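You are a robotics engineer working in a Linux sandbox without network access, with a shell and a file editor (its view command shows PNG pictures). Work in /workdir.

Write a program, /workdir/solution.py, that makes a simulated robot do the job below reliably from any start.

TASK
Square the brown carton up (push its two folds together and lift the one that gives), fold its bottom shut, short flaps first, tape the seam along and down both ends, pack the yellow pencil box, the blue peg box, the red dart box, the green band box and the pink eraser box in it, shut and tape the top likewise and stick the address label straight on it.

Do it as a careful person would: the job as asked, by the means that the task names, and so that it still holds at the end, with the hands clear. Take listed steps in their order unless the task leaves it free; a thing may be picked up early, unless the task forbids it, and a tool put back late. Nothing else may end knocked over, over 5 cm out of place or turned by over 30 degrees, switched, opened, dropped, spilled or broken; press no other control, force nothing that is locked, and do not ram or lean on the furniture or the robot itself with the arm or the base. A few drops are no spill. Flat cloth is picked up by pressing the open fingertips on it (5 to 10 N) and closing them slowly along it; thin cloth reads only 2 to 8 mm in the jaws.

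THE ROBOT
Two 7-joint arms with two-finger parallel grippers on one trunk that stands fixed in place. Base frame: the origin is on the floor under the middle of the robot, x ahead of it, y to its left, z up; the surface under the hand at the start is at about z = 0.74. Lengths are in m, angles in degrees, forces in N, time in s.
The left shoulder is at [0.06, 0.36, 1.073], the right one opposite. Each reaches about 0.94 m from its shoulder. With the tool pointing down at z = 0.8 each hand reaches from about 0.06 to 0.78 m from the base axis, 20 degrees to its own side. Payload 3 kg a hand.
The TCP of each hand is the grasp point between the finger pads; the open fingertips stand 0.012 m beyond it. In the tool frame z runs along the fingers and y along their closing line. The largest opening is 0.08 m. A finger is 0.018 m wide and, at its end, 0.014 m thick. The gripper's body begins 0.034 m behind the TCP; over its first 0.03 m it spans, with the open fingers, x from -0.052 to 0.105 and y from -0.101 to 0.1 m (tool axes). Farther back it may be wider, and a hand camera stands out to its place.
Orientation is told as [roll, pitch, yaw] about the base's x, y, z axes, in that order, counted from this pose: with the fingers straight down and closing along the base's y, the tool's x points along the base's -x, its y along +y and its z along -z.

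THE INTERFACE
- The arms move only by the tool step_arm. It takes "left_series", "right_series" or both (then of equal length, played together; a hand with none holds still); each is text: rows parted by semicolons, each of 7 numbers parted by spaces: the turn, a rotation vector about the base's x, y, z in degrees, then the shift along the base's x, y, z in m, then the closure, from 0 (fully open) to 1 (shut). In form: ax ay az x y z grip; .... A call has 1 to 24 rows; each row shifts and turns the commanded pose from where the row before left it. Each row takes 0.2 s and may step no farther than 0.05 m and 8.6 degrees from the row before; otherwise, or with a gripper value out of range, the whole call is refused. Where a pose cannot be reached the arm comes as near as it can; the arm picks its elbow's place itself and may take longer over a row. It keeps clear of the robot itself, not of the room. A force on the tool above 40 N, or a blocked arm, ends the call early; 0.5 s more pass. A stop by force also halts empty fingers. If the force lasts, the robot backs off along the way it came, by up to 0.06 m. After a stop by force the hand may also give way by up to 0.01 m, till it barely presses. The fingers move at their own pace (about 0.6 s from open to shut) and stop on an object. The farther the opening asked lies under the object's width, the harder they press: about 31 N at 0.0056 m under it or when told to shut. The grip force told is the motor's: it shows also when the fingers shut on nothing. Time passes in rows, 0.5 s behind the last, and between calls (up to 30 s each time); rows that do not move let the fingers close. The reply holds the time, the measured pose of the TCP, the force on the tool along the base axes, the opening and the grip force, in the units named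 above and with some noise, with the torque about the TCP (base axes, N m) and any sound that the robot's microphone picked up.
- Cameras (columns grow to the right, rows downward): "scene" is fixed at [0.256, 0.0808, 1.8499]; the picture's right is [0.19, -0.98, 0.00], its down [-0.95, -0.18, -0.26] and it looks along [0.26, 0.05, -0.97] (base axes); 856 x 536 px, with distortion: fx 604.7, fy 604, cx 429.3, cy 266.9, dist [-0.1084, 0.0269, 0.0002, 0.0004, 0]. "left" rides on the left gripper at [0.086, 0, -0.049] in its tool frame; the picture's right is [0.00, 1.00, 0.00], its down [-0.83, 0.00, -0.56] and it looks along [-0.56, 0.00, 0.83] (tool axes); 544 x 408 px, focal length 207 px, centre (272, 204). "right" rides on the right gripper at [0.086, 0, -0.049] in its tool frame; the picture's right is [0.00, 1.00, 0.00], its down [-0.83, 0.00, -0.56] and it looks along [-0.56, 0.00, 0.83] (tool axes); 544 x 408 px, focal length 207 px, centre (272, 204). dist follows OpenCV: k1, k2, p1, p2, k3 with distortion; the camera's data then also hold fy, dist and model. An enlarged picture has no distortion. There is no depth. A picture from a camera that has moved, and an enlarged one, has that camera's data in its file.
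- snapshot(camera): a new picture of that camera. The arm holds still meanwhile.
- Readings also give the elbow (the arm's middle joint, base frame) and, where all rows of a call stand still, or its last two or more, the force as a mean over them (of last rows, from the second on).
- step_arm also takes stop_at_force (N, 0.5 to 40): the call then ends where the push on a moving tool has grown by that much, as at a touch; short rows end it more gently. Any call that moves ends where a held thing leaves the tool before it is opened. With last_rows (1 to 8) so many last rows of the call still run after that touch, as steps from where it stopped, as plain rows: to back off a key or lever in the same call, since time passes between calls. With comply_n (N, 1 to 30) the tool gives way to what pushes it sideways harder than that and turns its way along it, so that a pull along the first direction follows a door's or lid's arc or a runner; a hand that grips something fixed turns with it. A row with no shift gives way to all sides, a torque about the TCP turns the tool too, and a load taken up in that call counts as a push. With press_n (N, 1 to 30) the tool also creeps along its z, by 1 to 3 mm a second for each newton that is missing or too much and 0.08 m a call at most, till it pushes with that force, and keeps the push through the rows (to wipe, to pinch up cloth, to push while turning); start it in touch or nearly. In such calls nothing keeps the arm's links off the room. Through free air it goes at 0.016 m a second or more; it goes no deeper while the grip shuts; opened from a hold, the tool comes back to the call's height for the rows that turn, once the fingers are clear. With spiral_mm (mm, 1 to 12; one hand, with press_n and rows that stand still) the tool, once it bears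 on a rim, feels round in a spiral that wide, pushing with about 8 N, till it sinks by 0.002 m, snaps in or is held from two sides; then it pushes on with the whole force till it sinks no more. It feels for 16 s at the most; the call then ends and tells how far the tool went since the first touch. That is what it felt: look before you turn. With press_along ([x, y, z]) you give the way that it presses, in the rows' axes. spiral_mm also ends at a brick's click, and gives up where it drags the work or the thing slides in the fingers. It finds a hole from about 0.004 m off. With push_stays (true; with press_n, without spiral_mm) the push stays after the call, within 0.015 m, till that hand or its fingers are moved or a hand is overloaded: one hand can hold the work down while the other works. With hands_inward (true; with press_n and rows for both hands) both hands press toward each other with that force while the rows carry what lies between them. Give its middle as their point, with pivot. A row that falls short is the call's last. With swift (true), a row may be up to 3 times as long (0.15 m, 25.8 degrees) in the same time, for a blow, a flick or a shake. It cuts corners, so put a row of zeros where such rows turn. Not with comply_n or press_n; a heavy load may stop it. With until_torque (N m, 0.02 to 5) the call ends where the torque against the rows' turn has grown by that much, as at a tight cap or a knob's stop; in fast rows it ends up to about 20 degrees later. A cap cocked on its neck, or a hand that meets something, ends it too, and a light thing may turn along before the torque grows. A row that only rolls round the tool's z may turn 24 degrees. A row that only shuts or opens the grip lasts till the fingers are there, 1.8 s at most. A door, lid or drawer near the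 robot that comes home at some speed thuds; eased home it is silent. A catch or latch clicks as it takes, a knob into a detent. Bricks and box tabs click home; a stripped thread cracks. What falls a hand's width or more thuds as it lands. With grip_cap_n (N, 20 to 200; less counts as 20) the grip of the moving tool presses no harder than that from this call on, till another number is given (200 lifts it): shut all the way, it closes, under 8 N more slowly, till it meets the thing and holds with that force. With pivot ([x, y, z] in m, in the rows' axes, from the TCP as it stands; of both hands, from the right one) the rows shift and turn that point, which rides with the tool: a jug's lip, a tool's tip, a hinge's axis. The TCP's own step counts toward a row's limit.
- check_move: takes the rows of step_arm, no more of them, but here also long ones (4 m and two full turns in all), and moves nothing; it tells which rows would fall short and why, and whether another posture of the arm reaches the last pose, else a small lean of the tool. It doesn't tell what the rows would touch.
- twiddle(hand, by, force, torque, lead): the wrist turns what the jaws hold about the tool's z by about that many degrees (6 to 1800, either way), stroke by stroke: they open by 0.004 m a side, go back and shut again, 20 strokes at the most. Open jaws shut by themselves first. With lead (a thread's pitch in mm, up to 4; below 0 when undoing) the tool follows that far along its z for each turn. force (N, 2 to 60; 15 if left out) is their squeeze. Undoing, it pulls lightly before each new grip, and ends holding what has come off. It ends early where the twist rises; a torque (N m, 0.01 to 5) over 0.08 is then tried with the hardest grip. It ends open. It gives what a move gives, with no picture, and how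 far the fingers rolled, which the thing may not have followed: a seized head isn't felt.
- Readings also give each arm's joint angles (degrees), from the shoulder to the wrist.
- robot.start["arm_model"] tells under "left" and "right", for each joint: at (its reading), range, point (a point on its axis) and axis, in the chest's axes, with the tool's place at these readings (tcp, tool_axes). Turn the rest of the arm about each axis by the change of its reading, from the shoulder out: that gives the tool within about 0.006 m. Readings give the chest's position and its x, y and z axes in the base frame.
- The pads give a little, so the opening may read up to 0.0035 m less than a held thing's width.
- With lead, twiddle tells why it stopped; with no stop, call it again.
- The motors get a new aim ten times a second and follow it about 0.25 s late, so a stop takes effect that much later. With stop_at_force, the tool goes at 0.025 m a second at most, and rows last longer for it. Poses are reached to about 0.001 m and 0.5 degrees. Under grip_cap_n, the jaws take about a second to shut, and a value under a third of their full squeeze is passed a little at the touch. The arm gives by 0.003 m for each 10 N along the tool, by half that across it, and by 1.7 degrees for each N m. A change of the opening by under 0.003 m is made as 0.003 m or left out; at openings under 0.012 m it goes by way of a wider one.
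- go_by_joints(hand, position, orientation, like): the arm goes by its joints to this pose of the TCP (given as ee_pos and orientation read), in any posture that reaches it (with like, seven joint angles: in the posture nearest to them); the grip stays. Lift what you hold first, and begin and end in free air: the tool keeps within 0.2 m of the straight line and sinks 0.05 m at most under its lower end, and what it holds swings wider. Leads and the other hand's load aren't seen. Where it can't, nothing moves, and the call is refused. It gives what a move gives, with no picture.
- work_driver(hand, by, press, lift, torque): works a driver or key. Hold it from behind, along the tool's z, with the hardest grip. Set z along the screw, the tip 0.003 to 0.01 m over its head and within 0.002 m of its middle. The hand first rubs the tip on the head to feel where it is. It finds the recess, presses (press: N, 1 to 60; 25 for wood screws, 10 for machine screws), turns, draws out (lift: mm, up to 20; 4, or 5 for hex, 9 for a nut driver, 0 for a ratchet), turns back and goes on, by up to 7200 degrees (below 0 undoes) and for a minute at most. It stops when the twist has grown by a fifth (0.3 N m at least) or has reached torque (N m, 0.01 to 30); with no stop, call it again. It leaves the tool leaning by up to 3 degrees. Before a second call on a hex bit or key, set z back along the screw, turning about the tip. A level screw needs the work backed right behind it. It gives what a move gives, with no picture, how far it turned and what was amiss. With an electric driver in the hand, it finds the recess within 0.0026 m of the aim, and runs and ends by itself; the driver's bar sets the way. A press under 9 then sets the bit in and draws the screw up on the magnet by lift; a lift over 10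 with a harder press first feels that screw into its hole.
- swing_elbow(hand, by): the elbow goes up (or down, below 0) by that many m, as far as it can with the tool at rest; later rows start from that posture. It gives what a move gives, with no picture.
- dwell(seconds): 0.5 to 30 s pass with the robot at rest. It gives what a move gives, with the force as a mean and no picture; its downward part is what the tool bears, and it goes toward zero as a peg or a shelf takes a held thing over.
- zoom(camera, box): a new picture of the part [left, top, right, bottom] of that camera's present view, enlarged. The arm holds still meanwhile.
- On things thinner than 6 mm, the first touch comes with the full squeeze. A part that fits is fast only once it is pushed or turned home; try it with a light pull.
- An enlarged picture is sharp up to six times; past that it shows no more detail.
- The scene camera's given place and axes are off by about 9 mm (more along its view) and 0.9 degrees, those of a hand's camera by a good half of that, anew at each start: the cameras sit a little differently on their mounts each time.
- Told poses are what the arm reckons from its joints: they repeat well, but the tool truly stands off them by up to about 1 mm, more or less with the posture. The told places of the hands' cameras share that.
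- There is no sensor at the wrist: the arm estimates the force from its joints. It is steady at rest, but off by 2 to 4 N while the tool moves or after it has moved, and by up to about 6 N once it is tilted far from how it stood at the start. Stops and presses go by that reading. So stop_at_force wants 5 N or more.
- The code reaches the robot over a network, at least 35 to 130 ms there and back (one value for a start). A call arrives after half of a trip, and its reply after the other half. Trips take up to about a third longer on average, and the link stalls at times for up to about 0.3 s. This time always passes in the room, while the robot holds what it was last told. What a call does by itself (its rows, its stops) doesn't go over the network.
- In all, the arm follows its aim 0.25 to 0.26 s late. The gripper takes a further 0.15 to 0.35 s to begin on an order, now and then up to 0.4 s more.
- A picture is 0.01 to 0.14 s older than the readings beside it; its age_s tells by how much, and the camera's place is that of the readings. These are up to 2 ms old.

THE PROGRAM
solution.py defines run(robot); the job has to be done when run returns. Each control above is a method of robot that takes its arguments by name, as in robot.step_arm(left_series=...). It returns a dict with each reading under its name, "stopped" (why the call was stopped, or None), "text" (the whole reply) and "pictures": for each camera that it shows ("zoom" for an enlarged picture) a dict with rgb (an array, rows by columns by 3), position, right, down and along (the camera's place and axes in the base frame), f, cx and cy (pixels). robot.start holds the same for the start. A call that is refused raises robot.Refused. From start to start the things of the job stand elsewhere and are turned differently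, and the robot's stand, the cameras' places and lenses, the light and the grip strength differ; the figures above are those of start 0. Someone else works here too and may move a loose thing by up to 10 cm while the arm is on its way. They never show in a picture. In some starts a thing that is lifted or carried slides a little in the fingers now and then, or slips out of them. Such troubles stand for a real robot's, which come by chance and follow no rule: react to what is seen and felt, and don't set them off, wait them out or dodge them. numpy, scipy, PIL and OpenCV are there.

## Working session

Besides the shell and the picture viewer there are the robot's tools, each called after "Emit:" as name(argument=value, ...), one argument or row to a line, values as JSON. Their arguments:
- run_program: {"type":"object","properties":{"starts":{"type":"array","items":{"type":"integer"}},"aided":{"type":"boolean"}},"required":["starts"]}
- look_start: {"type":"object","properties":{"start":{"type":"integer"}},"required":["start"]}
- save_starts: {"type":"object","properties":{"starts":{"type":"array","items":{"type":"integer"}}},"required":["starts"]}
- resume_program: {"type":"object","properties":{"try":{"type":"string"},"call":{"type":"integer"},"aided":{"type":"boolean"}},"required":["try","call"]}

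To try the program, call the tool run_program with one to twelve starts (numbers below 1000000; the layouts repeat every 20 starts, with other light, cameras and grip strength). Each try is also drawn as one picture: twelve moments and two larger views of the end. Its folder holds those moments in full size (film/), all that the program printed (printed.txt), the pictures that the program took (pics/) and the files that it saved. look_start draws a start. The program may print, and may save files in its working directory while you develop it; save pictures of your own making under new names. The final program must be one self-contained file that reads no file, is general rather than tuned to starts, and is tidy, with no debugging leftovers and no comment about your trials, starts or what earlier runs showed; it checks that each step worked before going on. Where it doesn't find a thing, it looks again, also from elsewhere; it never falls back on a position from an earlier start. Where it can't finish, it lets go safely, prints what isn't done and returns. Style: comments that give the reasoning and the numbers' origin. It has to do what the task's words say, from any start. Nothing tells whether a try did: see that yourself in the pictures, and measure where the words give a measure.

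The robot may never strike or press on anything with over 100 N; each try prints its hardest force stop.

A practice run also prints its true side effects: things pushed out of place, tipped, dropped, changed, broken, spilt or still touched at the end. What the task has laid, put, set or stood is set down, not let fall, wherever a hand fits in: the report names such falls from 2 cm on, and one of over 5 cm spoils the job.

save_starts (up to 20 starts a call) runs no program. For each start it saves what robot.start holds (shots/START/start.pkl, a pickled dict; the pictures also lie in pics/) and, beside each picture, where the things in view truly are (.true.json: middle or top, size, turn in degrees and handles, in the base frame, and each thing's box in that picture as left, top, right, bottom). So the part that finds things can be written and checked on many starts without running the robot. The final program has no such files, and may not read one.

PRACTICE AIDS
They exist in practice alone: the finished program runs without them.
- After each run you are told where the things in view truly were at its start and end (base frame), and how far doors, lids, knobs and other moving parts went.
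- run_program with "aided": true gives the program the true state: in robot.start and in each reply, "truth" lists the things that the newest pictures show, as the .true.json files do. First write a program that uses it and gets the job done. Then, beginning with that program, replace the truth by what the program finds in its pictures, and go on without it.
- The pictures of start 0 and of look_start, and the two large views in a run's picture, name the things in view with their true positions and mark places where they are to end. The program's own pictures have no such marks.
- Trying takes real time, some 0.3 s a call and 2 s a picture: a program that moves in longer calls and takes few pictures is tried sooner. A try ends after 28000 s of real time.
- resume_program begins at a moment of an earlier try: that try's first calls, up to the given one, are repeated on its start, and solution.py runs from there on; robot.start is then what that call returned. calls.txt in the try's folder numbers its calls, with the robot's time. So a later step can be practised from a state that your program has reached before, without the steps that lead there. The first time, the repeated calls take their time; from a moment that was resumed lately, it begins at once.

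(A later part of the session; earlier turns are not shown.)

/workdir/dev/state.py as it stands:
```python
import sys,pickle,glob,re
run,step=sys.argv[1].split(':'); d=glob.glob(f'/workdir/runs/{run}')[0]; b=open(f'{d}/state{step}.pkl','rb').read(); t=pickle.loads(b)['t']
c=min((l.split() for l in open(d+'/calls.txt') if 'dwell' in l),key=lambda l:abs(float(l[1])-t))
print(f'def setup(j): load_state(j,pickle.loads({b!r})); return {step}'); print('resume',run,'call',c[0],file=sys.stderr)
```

View /workdir/pics/m.png

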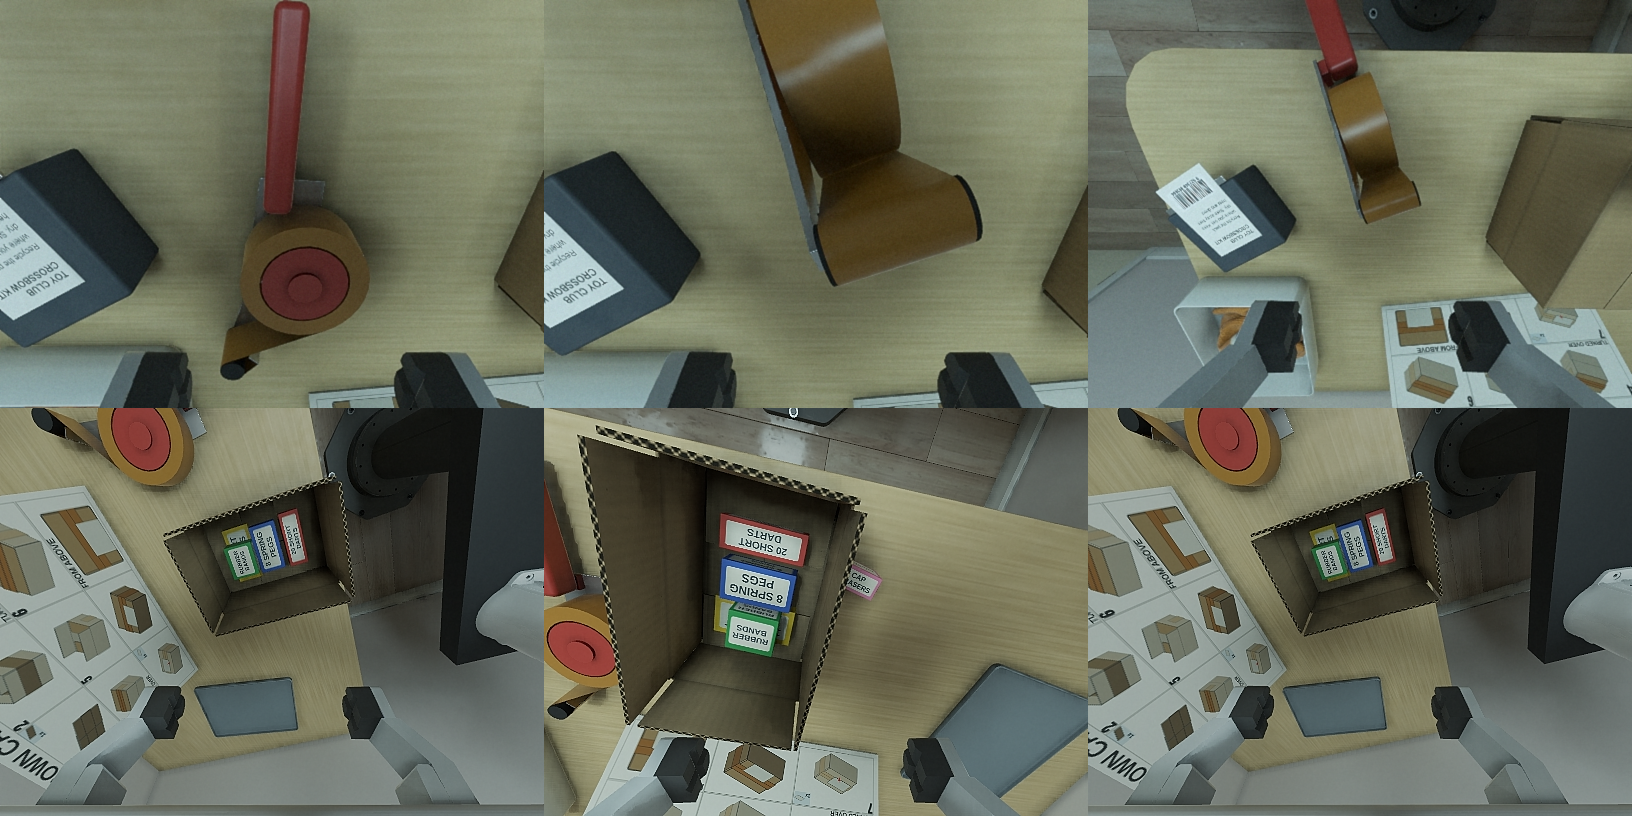

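```bash
cd /workdir; wc -l dev/*.py; cat dev/mk.sh; cat dev/core.py
```

```text
    58 dev/col.py
   192 dev/core.py
    53 dev/devlib.py
     3 dev/dry.py
    41 dev/dryjob.py
    27 dev/fake.py
   749 dev/job.py
   688 dev/job_c10.py
    45 dev/keep.py
    75 dev/kin.py
     6 dev/lay.py
    23 dev/mont.py
   203 dev/motion.py
    41 dev/off.py
    17 dev/pv.py
     6 dev/rect.py
    88 dev/st1.py
    49 dev/st2.py
     4 dev/state.py
    89 dev/stub.py
     7 dev/tcal.py
    16 dev/tcart2.py
    22 dev/tcarton.py
    26 dev/tfind.py
    14 dev/thandle.py
    97 dev/things.py
     9 dev/vis.py
   468 dev/vision.py
   105 dev/vision0.py
   440 dev/vision_c10.py
   119 dev/xlib.py
  3780 total
#!/bin/bash
# development build: stdin may override things (LAST, def setup(job) -> index of first step); STATE=run:step resumes from a saved state
cd /workdir; { cat dev/core.py dev/motion.py dev/things.py dev/vision.py dev/devlib.py dev/stub.py dev/job.py; echo; echo 'Eyes=TrueEyes; LAST=99; TRIES=4
def setup(j): return 0'
if [ -n "$STATE" ]; then python3 dev/state.py $STATE; fi
cat -; cat <<'F'
def run(robot):
    j=Job(robot); j.eyes.job=j; k=setup(j)
    for i,(name,step) in enumerate(j.steps()):
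        if i<k or i>LAST: continue
        j.now=name; t=robot.dwell(seconds=.5)['time']; print('##',i,name,f"t={t:.0f}")
        if not globals().get('DRY'): pickle.dump(dump_state(j,t),open(f'state{i}.pkl','wb'))
        try: j.carry_out(step,TRIES)
        except Failed as e: print('ABORT',e); return
F
} > solution.py
import math
from contextlib import suppress
from functools import cached_property
from itertools import combinations, permutations

import cv2
import numpy as np
from scipy.optimize import least_squares
from scipy.spatial.transform import Rotation

# ---------------------------------------------------------------- geometry

X, Y, Z = np.eye(3)
DOWN = np.diag([-1.0, 1.0, -1.0])  # tool axes at roll = pitch = yaw = 0
TABLE = 0.74


def vec(*values):
    return np.array(values, float)


def unit(v):
    return np.asarray(v, float) / np.linalg.norm(v)


def sin(degrees):
    return np.sin(np.radians(degrees))


def cos(degrees):
    return np.cos(np.radians(degrees))


def heading(degrees):
    return vec(cos(degrees), sin(degrees), 0)


def bearing(way):
    return np.degrees(np.arctan2(way[1], way[0]))


def wrap(degrees, period=360):
    return (degrees + period / 2) % period - period / 2


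def rot(axis, degrees):
    return Rotation.from_rotvec(unit(axis) * np.radians(degrees)).as_matrix()


def turn_between(a, b):
    """Rotation vector (degrees, base axes) that takes the axes a to the axes b."""
    return Rotation.from_matrix(b @ np.swapaxes(a, -1, -2)).as_rotvec(degrees=True)


def tool_axes(z, x):
    """Tool axes with the fingers along z and the camera on the side of x."""
    z = unit(z)
    x = unit(x - z * (x @ z))
    return np.c_[x, np.cross(z, x), z]


def grid(xs, ys, zs):
    return np.array([(x, y, z) for x in xs for y in ys for z in zs], float)


def split(start, goal, step, turn):
    """Poses after start up to goal, in equal steps of at most step m and turn degrees."""
    w = turn_between(start[1], goal[1])
    n = max(1, math.ceil(max(np.linalg.norm(goal[0] - start[0]) / step, np.linalg.norm(w) / turn) - 1e-6))
    return n, lambda f: (start[0] + (goal[0] - start[0]) * f,
                         Rotation.from_rotvec(w * f, degrees=True).as_matrix() @ start[1])


class Failed(Exception):
    """A step did not work; the text says what was seen or felt."""


class NoWay(Failed):
    """No clear way leads to a pose; nothing has moved."""


# ---------------------------------------------------------------- arm model
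# step_arm keeps the arms off each other but not off the room, and the room's wall runs
# close by the left shoulder. So the program carries a model of the arms and chooses, before
# each stretch of work, a posture from which that stretch stays clear of everything.

# Link lengths and ranges are those of robot.start["arm_model"] with all joints turned to zero.
JOINT_LOW = vec(-164, -99, -164, 6, -164, -33, -209)
JOINT_HIGH = vec(164, 99, 164, 174, 164, 179, 119)
UPPER_ARM, FOREARM, WRIST = vec(0.0825, 0, 0.316), vec(-0.0825, 0, 0.384), vec(-0.088, 0, 0.207)

# Balls (x, y, z, radius) that fill the right arm's outline, link by link; the left arm is its
# mirror image. Each list is told from the joint that carries it, the last from the TCP.
LINK_BALLS = [np.array(balls) for balls in (
    [(0, 0.06, 0, 0.062), (0, -0.06, 0, 0.062), (0, 0, -0.1, 0.062)],
    [(0, 0, 0.1, 0.062), (0, 0, 0.16, 0.06), (0, 0, 0.22, 0.06)],
    [(0, 0.068, 0, 0.056), (0, 0, 0, 0.056), (0, -0.068, 0, 0.056), (-0.05, 0, -0.04, 0.055)],
    [(-0.05, 0, 0.04, 0.055), (-0.0825, 0, 0.1, 0.06), (-0.0825, 0, 0.16, 0.06)],
    [(0, 0.04, -0.18, 0.05), (0, 0.075, -0.13, 0.035), (0, 0.09, -0.08, 0.033), (0, 0.075, 0, 0.055)],
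    [(0, 0, 0, 0.052), (-0.045, 0, 0, 0.05), (-0.088, 0, -0.035, 0.048), (-0.088, 0, 0.01, 0.048)],
    [(0, y, z, 0.024) for y in (-0.08, -0.04, 0, 0.04, 0.08) for z in (-0.056, -0.085)]
    + [(0.092, 0, -0.066, 0.026), (-0.04, 0, -0.063, 0.02), (0, 0, -0.125, 0.046), (0, 0, -0.16, 0.046)])]
SHOULDER_BALLS = 6  # so many of them make up the shoulder and the upper arm,
ARM_BALLS = 21  # and so many the arm without its hand


def about(axis, degrees):
    """Stack of rotations about the y (1) or z (2) axis."""
    c, s = cos(degrees), sin(degrees)
    m = np.zeros(np.shape(c) + (3, 3))
    i, j = (axis + 1) % 3, (axis + 2) % 3
    m[..., axis, axis], m[..., i, i], m[..., j, j], m[..., j, i], m[..., i, j] = 1, c, c, s, -s
    return m


def joint_margin(q):
    return np.minimum(q - JOINT_LOW, JOINT_HIGH - q).min(-1)


class Arm:
    """One arm: its model, the pose it was last told and what it carries."""

    def __init__(self, name, chest):
        self.name = name
        self.sign = 1 if name == "right" else -1
        self.shoulder = chest + vec(0.06, -0.36 * self.sign, 0)
        self.thing, self.held = None, 0.0  # the name and the width of what the hand holds
        self.load = np.zeros((0, 4))  # balls round it, in tool axes
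        self.pose = self.grip = None  # as last told
        self.joints = self.measured = self.force = self.moment = self.width = self.squeeze = None  # as last read

    def carry(self, thing=None, balls=()):
        """Note what the hand holds from now on, or that it is empty."""
        self.thing, self.held, self.load = thing, self.width if thing else 0.0, np.reshape(balls, (-1, 4))

    def links(self, q):
        """Origin and axes of each link, for any stack of postures."""
        axes, R = [], np.eye(3)
        for i in range(7):
            R = R @ (about(1, q[..., i]) if i % 2 else about(2, self.sign * q[..., i]))
            axes.append(R)
        shoulder = self.shoulder + np.zeros(q.shape[:-1] + (3,))
        elbow = shoulder + axes[2] @ UPPER_ARM
        wrist = elbow + axes[3] @ FOREARM
        return [shoulder, shoulder, elbow, elbow, wrist, wrist, wrist + axes[5] @ WRIST], axes

    def balls(self, q):
        """Centres and radii of the balls round the arm and its load."""
        sets = [b * vec(1, self.sign, 1, 1) for b in LINK_BALLS]
        sets[-1] = np.r_[sets[-1], [(0, k * (self.width / 2 + 0.005), -0.005, 0.017) for k in (1, -1)], self.load]
        centres = [o[..., None, :] + b[:, :3] @ np.swapaxes(R, -1, -2) for o, R, b in zip(*self.links(q), sets)]
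        return np.concatenate(centres, -2), np.concatenate(sets)[:, 3]

    def postures(self, pose):
        """All postures that reach a pose, in closed form, for every second degree of the last joint."""
        q7 = np.arange(JOINT_LOW[6], JOINT_HIGH[6], 2.0)
        hand = pose[1] @ about(2, -self.sign * q7)
        reach = pose[0] - self.shoulder - hand @ WRIST
        upper, fore = np.linalg.norm(UPPER_ARM), np.linalg.norm(FOREARM)
        with np.errstate(invalid="ignore"):  # out of reach gives NaN, which the last line drops
            q4 = np.degrees(np.arccos(((reach ** 2).sum(1) - upper ** 2 - fore ** 2) / (2 * upper * fore))
                            + np.arcsin(UPPER_ARM[0] / upper) - np.arcsin(FOREARM[0] / fore))
            a, b = about(1, -q4) @ UPPER_ARM + FOREARM, np.einsum("nji,nj->ni", hand, reach)
            roll = np.degrees(np.arcsin(-b[:, 1] / a[:, 0]))
            found = []
            for q5 in (roll, 180 - roll):
                q6 = np.degrees(np.arctan2(a[:, 0] * cos(q5), a[:, 2]) - np.arctan2(b[:, 0], b[:, 2]))
                m = hand @ np.swapaxes(about(1, q4) @ about(2, q5) @ about(1, q6), 1, 2)
                for k in (1, -1):
                    q1, q2, q3 = np.degrees([np.arctan2(k * m[:, 1, 2], k * m[:, 0, 2]), k * np.arccos(m[:, 2, 2]),
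                                             np.arctan2(k * m[:, 2, 1], -k * m[:, 2, 0])])
                    found.append(np.c_[wrap(np.c_[self.sign * q1, q2, self.sign * q3, q4, self.sign * q5, q6]), q7])
            found = np.concatenate(found)
            return found[joint_margin(found) > 0]

    def follow(self, q, poses):
        """Postures along a path of rows, which the arm follows with the least turning of its joints."""
        path = [q]
        for start, goal in zip(poses, poses[1:]):
            n, at = split(start, goal, 0.04, 8)
            for k in range(1, n + 1):
                p, R = at(k / n)
                for _ in range(2):
                    origins, axes = self.links(q)
                    spin = np.stack([A[..., 1] if i % 2 else self.sign * A[..., 2] for i, A in enumerate(axes)], -2)
                    lever = origins[6][..., None, :] - np.stack(origins[:1] * 3 + origins[3:], -2)
                    J = np.concatenate([np.cross(spin, lever), spin], -1)
                    error = np.concatenate([p - origins[6], np.radians(turn_between(axes[6], R))], -1)
                    gain = np.linalg.solve(np.swapaxes(J, -1, -2) @ J + 1e-5 * np.eye(6), error[..., None])
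                    q = q + np.degrees(J @ gain)[..., 0]
                path.append(q)
        return np.stack(path, -2)
```

```bash
cd /workdir; cat dev/motion.py; cat dev/things.py
```

```text
# ---------------------------------------------------------------- moving


def gap(a, b):
    """Least distance between two sets of balls, for each posture of the first."""
    apart = np.linalg.norm(a[0][..., :, None, :] - b[0], axis=-1)
    return (apart - a[1][:, None] - b[1]).min((-1, -2))


class Mover:
    """The robot's controls in terms of poses (TCP, tool axes), with the checks that they lack."""

    def __init__(self, robot):
        self.robot = robot
        reading = robot.dwell(seconds=0.5)
        self.left, self.right = (Arm(name, np.array(reading["chest position"])) for name in ("left", "right"))
        self.arms = (self.left, self.right)
        self.sounds = []
        self.wall = 0.51  # y of the room's wall: just beside the left shoulder till it has been seen
        self.leaflet = 0.62  # x of the leaflet's foot, likewise at its nearest
        self.blocks = {}  # things that stand in the way, as (lowest corner, highest corner)
        self.trails = {arm: [] for arm in self.arms}  # the postures that each arm last came through
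        self.seen = {}  # where each loose thing was last seen or held
        self.read(reading)
        for arm in self.arms:
            arm.pose = arm.measured
            arm.grip = 1.0 if arm.squeeze > 5 else float(np.clip(1 - arm.width / 0.08, 0, 1))

    def read(self, reply):
        for arm in self.arms:
            turn = Rotation.from_euler("xyz", reply[arm.name + "_orientation"], degrees=True)
            arm.measured = (np.array(reply[arm.name + "_ee_pos"]), turn.as_matrix() @ DOWN)
            arm.joints = np.array(reply[arm.name + "_joint angles"])
            arm.force = np.array(reply[arm.name + "_ft_force"])
            arm.moment = np.array(reply[arm.name + "_moment"])
            arm.width, arm.squeeze = reply[arm.name + "_width"], reply[arm.name + "_gripper_force"]
        for line in reply["text"].split("\n"):
            if line.startswith("heard"):
                self.sounds += line.split(":", 1)[1].replace(",", " ").split()
        return reply

    def other(self, arm):
        return self.right if arm is self.left else self.left

    def check(self, stopped, moved=()):
        """After a call: raise what went wrong in it."""
        if stopped:
            for arm in moved:
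                arm.pose = arm.measured
        for arm in self.arms:
            if arm.thing and (arm.width < arm.held / 2 - 0.002 or arm in moved and "left the tool" in (stopped or "")):
                thing, self.seen[arm.thing] = arm.thing, vec(*arm.measured[0][:2], TABLE + 0.02)
                arm.carry()
                raise Failed(f"the {thing} has slipped out of the fingers")
        if stopped:
            raise Failed("the arm was stopped: " + stopped)

    def wait(self, seconds=0.5):
        self.check(self.read(self.robot.dwell(seconds=seconds))["stopped"])

    def rows(self, ways, step=0.045, turn=8.0):
        """Take one hand, or both in step, through poses (TCP, axes[, closure]), by so many m and degrees a row."""
        ways = {arm: [way] if isinstance(way, tuple) else way for arm, way in ways.items()}
        lines = {arm: [] for arm in ways}
        for i in range(len(next(iter(ways.values())))):
            legs = {arm: split(lines[arm][-1] if i else arm.pose, way[i], step, turn) for arm, way in ways.items()}
            n = max(leg[0] for leg in legs.values())
            for arm, way in ways.items():
                grip = way[i][2] if len(way[i]) > 2 else lines[arm][-1][2] if i else arm.grip
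                lines[arm] += [(*legs[arm][1](k / n), grip) for k in range(1, n + 1)]
        self.audit(lines)  # DEV
        for first in range(0, len(next(iter(lines.values()))), 24):
            series = {}
            for arm, line in lines.items():
                text = []
                for p, R, arm.grip in line[first:first + 24]:
                    text.append(" ".join(f"{v:.6f}" for v in (*turn_between(arm.pose[1], R), *(p - arm.pose[0]), arm.grip)))
                    arm.pose = (p, R)
                series[arm.name + "_series"] = "; ".join(text)
            self.check(self.read(self.robot.step_arm(**series))["stopped"], lines)

    def line(self, arm, poses, **options):
        self.rows({arm: poses}, **options)

    def shift(self, arm, by, **options):
        self.line(arm, (arm.pose[0] + by, arm.pose[1]), **options)

    def jaws(self, arm, opening):
        """Set the opening (m) and wait for the fingers."""
        self.line(arm, (*arm.pose, max(0, 1 - opening / 0.08)))
        self.wait()

    def off_leaflet(self, points):
        """Distance from the leaflet, a sheet of 0.297 m that leans back by 27 degrees."""
        x, z = points[..., 0], points[..., 2] - TABLE
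        return np.maximum(cos(27) * (self.leaflet - x) + sin(27) * z, z - 0.297 * cos(27))

    def room(self, arm, q, in_transit, against=None):
        """Clearance of postures, 1 being ample and 0 a touch or a joint at its end.

        At work the hand is meant to be near things, so then only the arm is kept off them.
        against gives postures of the other arm, where it will not stay as it is.
        """
        centres, radii = arm.balls(q)
        x, y, z = np.moveaxis(centres, -1, 0)
        free = self.off_leaflet(centres)
        free = np.minimum(free, z - TABLE - 0.08)  # the label feeder is the tallest of the low things
        free = np.minimum(free, x + 0.2)  # what stands behind the robot is never seen
        for low, high in self.blocks.values():
            free = np.minimum(free, np.linalg.norm(np.clip(centres, low, high) - centres, axis=-1))
        free = (free - radii)[..., :None if in_transit else ARM_BALLS].min(-1)
        own = np.linalg.norm(centres[..., ARM_BALLS - 4:, None, :] - centres[..., None, :SHOULDER_BALLS, :], axis=-1)
        own = (own - radii[ARM_BALLS - 4:, None] - radii[:SHOULDER_BALLS]).min((-1, -2))
        other = self.other(arm)
        apart = np.min([gap((centres, radii), other.balls(p)) for p in ([other.joints] if against is None else against)], 0)
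        # Nearer than about 0.02 m to itself the robot swings an elbow away, on the left into the wall.
        return np.stack([joint_margin(q) / 20, (self.wall - (y + radii).max(-1)) / 0.025, free / 0.03,
                         (own - 0.015) / 0.04, (apart - 0.02) / 0.04])

    def is_clear(self, arm, postures):
        """Whether the straight way in joint space through postures is free. Its ends may lie near things."""
        if min(map(joint_margin, postures[1:])) < 2:
            return False
        way = np.concatenate([np.linspace(a, b, 4 + int(np.abs(b - a).max() / 5)) for a, b in zip(postures, postures[1:])])
        tcp = arm.links(way)[0][6]
        gone = np.r_[0, np.cumsum(np.linalg.norm(np.diff(tcp, axis=0), axis=1))]
        room = self.room(arm, way, True)[1:]
        needed = np.minimum(0.4, np.minimum(room[:, :1] + gone / 0.15, room[:, -1:] + (gone[-1] - gone) / 0.15))
        return (room > needed - 0.1).all() and tcp[:, 2].min() > min(tcp[0, 2], tcp[-1, 2]) - 0.03

    def choose(self, arm, poses, against=None):
        """Postures for the first pose, ranked by the clearance on the rows through the others."""
        q = arm.postures(poses[0])
        q = q[(np.abs(q[:, 0]) < 100) & (np.abs(q[:, 2]) < 130)]  # upper arm neither behind the back nor wrung
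        if not len(q):
            return q, q[:, 0]
        q = q[::max(1, len(q) // 70)]
        path = arm.follow(q, poses)
        keep = np.unique(np.linspace(0, path.shape[1] - 1, 12).round().astype(int))
        clear = np.minimum(self.room(arm, path[:, keep], False, against).min((0, 2)), joint_margin(path).min(1) / 20)
        # A joint that whirls on a short row tells of a singular posture, where the model can't be trusted.
        clear = np.minimum(clear, (32 - np.abs(np.diff(path, axis=1)).max((1, 2), initial=0)) / 16)
        order = np.argsort(np.abs(q - arm.joints).sum(1) / 2000 + np.abs(q[:, 2]) / 300 - np.minimum(clear, 1))
        return q[order], clear[order]

    def reach(self, arm, poses, against=None):
        """Go through free air to the first pose, in a posture that suits the rows through the others."""
        poses = [poses] if isinstance(poses, tuple) else poses
        options, clear = self.choose(arm, poses, against)
        goals = options[clear > max(0, clear.max(initial=0) - 0.35)][:6]
        self.plan_note(arm, options, clear, poses, against)  # DEV
        for _ in range(3):
            ways = self.ways(arm, goals, poses[0])
            way = next((w for w in ways if self.is_clear(arm, [arm.joints] + w)), None)
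            if way is None:
                break
            self.trails[arm] = [arm.joints] + way[:-1]
            try:
                for q in way:
                    self.swing(arm, q)
                return
            except self.robot.Refused as refusal:
                print("  !refused", refusal, np.round(arm.joints), np.round(q))  # DEV
                goals = goals[np.abs(goals - way[-1]).max(1) > 10]
        raise NoWay(f"the {arm.name} arm finds no clear way to {np.round(poses[0][0], 2)}")

    def swing(self, arm, goal):
        """Go straight in joint space, in pieces so nearly straight for the tool that go_by_joints keeps to them."""
        start = arm.joints
        origins, axes = arm.links(start + (goal - start) * np.linspace(0, 1, 9)[:, None])
        tcp, R = origins[6], axes[6][-1]
        if np.linalg.norm(tcp - np.linspace(tcp[0], tcp[-1], 9), axis=1).max() < 0.12 and \
                tcp[:, 2].min() > min(tcp[0, 2], tcp[-1, 2]) - 0.03 and np.abs(goal - start).max() < 150:
            angles = Rotation.from_matrix(R @ DOWN).as_euler("xyz", degrees=True)
            try:
                reply = self.read(self.robot.go_by_joints(
                    hand=arm.name, position=tcp[-1].tolist(), orientation=angles.tolist(), like=goal.tolist()))
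            except self.robot.Refused:  # it refuses wide turns of a loaded hand, but not their halves
                if np.abs(goal - start).max() < 25:
                    raise
            else:
                arm.pose = (tcp[-1], R)
                self.way_note(arm, goal)  # DEV
                return self.check(reply["stopped"], [arm])
        self.swing(arm, (start + goal) / 2)
        self.swing(arm, goal)

    def ways(self, arm, goals, pose):
        """Ways to the goal postures: straight, over higher poses, back by the last way, by ever wider detours."""
        yield from ([q] for q in goals)
        for rise in (0.06, 0.12, 0.2):
            above_start = arm.follow(arm.joints, [arm.pose, (arm.pose[0] + rise * Z, arm.pose[1])])[-1]
            for q in goals:
                above_goal = arm.follow(q, [pose, (pose[0] + rise * Z, pose[1])])[-1]
                yield from ([above_goal, q], [above_start, q], [above_start, above_goal, q])
        yield from (self.trails[arm][::-1] + [q] for q in goals)
        chance = np.random.default_rng(0)
        for spread in np.linspace(8, 50, 120):
            for q in goals[:3]:
                ends = [arm.follow(p, [at, (at[0] + 0.05 * Z, at[1])])[-1] for p, at in ((arm.joints, arm.pose), (q, pose))]
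                yield [ends[0], np.mean(ends, 0) + chance.normal(0, spread, 7), ends[1], q]


# ---------------------------------------------------------------- the things of the job
# Sizes are those of this carton, these boxes, this gun and this label, in m.

LONG, SHORT, CARD, FLAP = 0.2, 0.14, 0.0035, 0.07  # walls from crease to crease, thickness, flaps
SHORT_CREASE, LONG_CREASE = 0.042, 0.0455  # the flaps' creases, from the middle of the walls
SLIT = 0.003  # the flaps end so far short of their walls' folds
RIM = LONG_CREASE + FLAP  # from there to the edge of an unfolded flap
LID = LONG_CREASE + CARD  # and to the face of a shut end
# Length, width, height; the hue and least depth of its colour; its place in the carton, along the seam toward the robot.
BOXES = {
    "yellow pencil box": ((0.094, 0.046, 0.020), (84, 0.6), -0.045),
    "blue peg box": ((0.080, 0.044, 0.032), (-132, 0.4), 0.003),
    "red dart box": ((0.090, 0.034, 0.022), (5, 0.4), 0.048),
    "green band box": ((0.054, 0.046, 0.034), (150, 0.3), -0.043),
    "pink eraser box": ((0.050, 0.040, 0.026), (-28, 0.2), 0.045),
}
TRAY_RIM = TABLE + 0.012
LABEL_LENGTH, LABEL_WIDTH = 0.114, 0.076
FEEDER_WIDTH, FEEDER_TOP, FEEDER_SETBACK = 0.12, TABLE + 0.075, 0.026  # its middle lies behind the label's
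# The gun is told from its roller: along the handle toward the head, across it toward the roll.
GUN_GRIP = (-0.174, 0.034)  # as near to its middle of mass as the handle goes
GUN_TINT = (4, 0.4)  # the hue and least depth of its red
GUN_HANDLE = 0.022  # its thickness between the jaws
GUN_MIDDLE = TABLE + 0.028  # height of the handle's middle where it lies on its side
GUN_BALLS = [(0, 0, 0.03), (-0.04, 0.02, 0.03), (-0.104, 0.059, 0.058), (-0.23, 0.034, 0.02), (-0.275, 0.034, 0.02)]
# Its red parts as it lies, from the table under the grip: the handle's upper half and the face of the hub.
GUN_RED = [grid((-0.116, 0.016), (-0.01, 0.01), (TABLE + 0.028, TABLE + 0.039)),
           np.array([vec(0.0724, 0.027, TABLE + 0.054) + 0.036 * heading(a) for a in range(0, 360, 15)])]
# The wrist leans toward the head by 8 degrees, which keeps its joints off their ends while taping.
GUN_IN_HAND = (rot(Y, -8) @ vec(GUN_GRIP[0], -GUN_GRIP[1], 0), rot(Y, -8))  # roller and axes, in tool axes
FLAT, LYING, STANDING = "flat", "lying", "standing"


class Carton:
    """The carton: flat or lying on a short wall, with the end in work toward the robot, or standing with it up.

    u points to that end, s along the long walls (when it stands, toward the robot), n across them (then
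    to the right), and m along the short walls, skew degrees off n. flaps[end, side] holds the folds:
    end 0 is the one in work, and the sides are those toward s, -s, n and -n.
    """

    def __init__(self, x, y, yaw, skew, stance, flaps=np.zeros((2, 4))):
        self.x, self.y, self.yaw, self.skew, self.stance = x, y, yaw, skew, stance
        self.flaps = np.array(flaps, float)
        self.depth = LID - CARD / 2 if self.flaps[1].min() > 80 else RIM  # to the other end
        front = -heading(yaw)
        right = vec(-front[1], front[0], 0)
        if stance == STANDING:
            self.u, self.s, self.n, height = Z, front, right, self.depth
        elif stance == LYING:
            self.u, self.s, self.n = front, right * sin(skew) - Z * cos(skew), right * cos(skew) + Z * sin(skew)
            height = CARD + LONG / 2 * cos(skew)
        else:
            self.u, self.s, self.n, height = front, right, Z, CARD + SHORT / 2 * cos(skew)
        self.m = self.n * cos(skew) + self.s * sin(skew)
        self.centre = vec(x, y, TABLE + height)
        self.axes = np.c_[self.s, self.n, self.u]
        self.top = self.centre + self.u * LID

    def but(self, **changes):
        return Carton(**{**{k: getattr(self, k) for k in ("x", "y", "yaw", "skew", "stance", "flaps")}, **changes})

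    def is_near(self, other, distance, degrees):
        return self.stance == other.stance and np.linalg.norm(self.centre - other.centre) < distance \
            and abs(wrap(self.yaw - other.yaw, 180)) < degrees

    def folded(self, sides, degrees):
        flaps = self.flaps.copy()
        flaps[0, sides] = degrees
        return self.but(flaps=flaps)

    def wall(self, side):
        """Middle of a wall's inner face, the way along it, its inward normal, its length and its flaps' crease."""
        k = 1 - 2 * (side % 2)
        if side < 2:
            outward = self.s * cos(self.skew) - self.n * sin(self.skew)
            return self.centre + k * self.s * LONG / 2, self.m, -k * outward, SHORT, SHORT_CREASE
        return self.centre + k * self.m * SHORT / 2, self.s, -k * self.n, LONG, LONG_CREASE

    def corners(self):
        reach = LID if self.flaps[0].min() > 80 else RIM
        box = grid((-LONG / 2 - CARD, LONG / 2 + CARD), (-SHORT / 2 - CARD, SHORT / 2 + CARD), (-self.depth, reach))
        return self.centre + box @ np.array([self.s, self.m, self.u])

    def slabs(self):
        """Walls and flaps, each as a corner and the three edges from there."""
        slabs = []
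        for side in range(4):
            middle, way, inward, length, crease = self.wall(side)
            slabs.append((middle - way * length / 2 - self.u * crease, way * length, self.u * 2 * crease, -inward * CARD))
            length -= 2 * SLIT
            for end, a in zip((self.u, -self.u), self.flaps[:, side]):
                slabs.append((middle - way * length / 2 + end * crease, way * length,
                              (end * cos(a) + inward * sin(a)) * FLAP, (end * sin(a) - inward * cos(a)) * CARD))
        return np.array(slabs)
```

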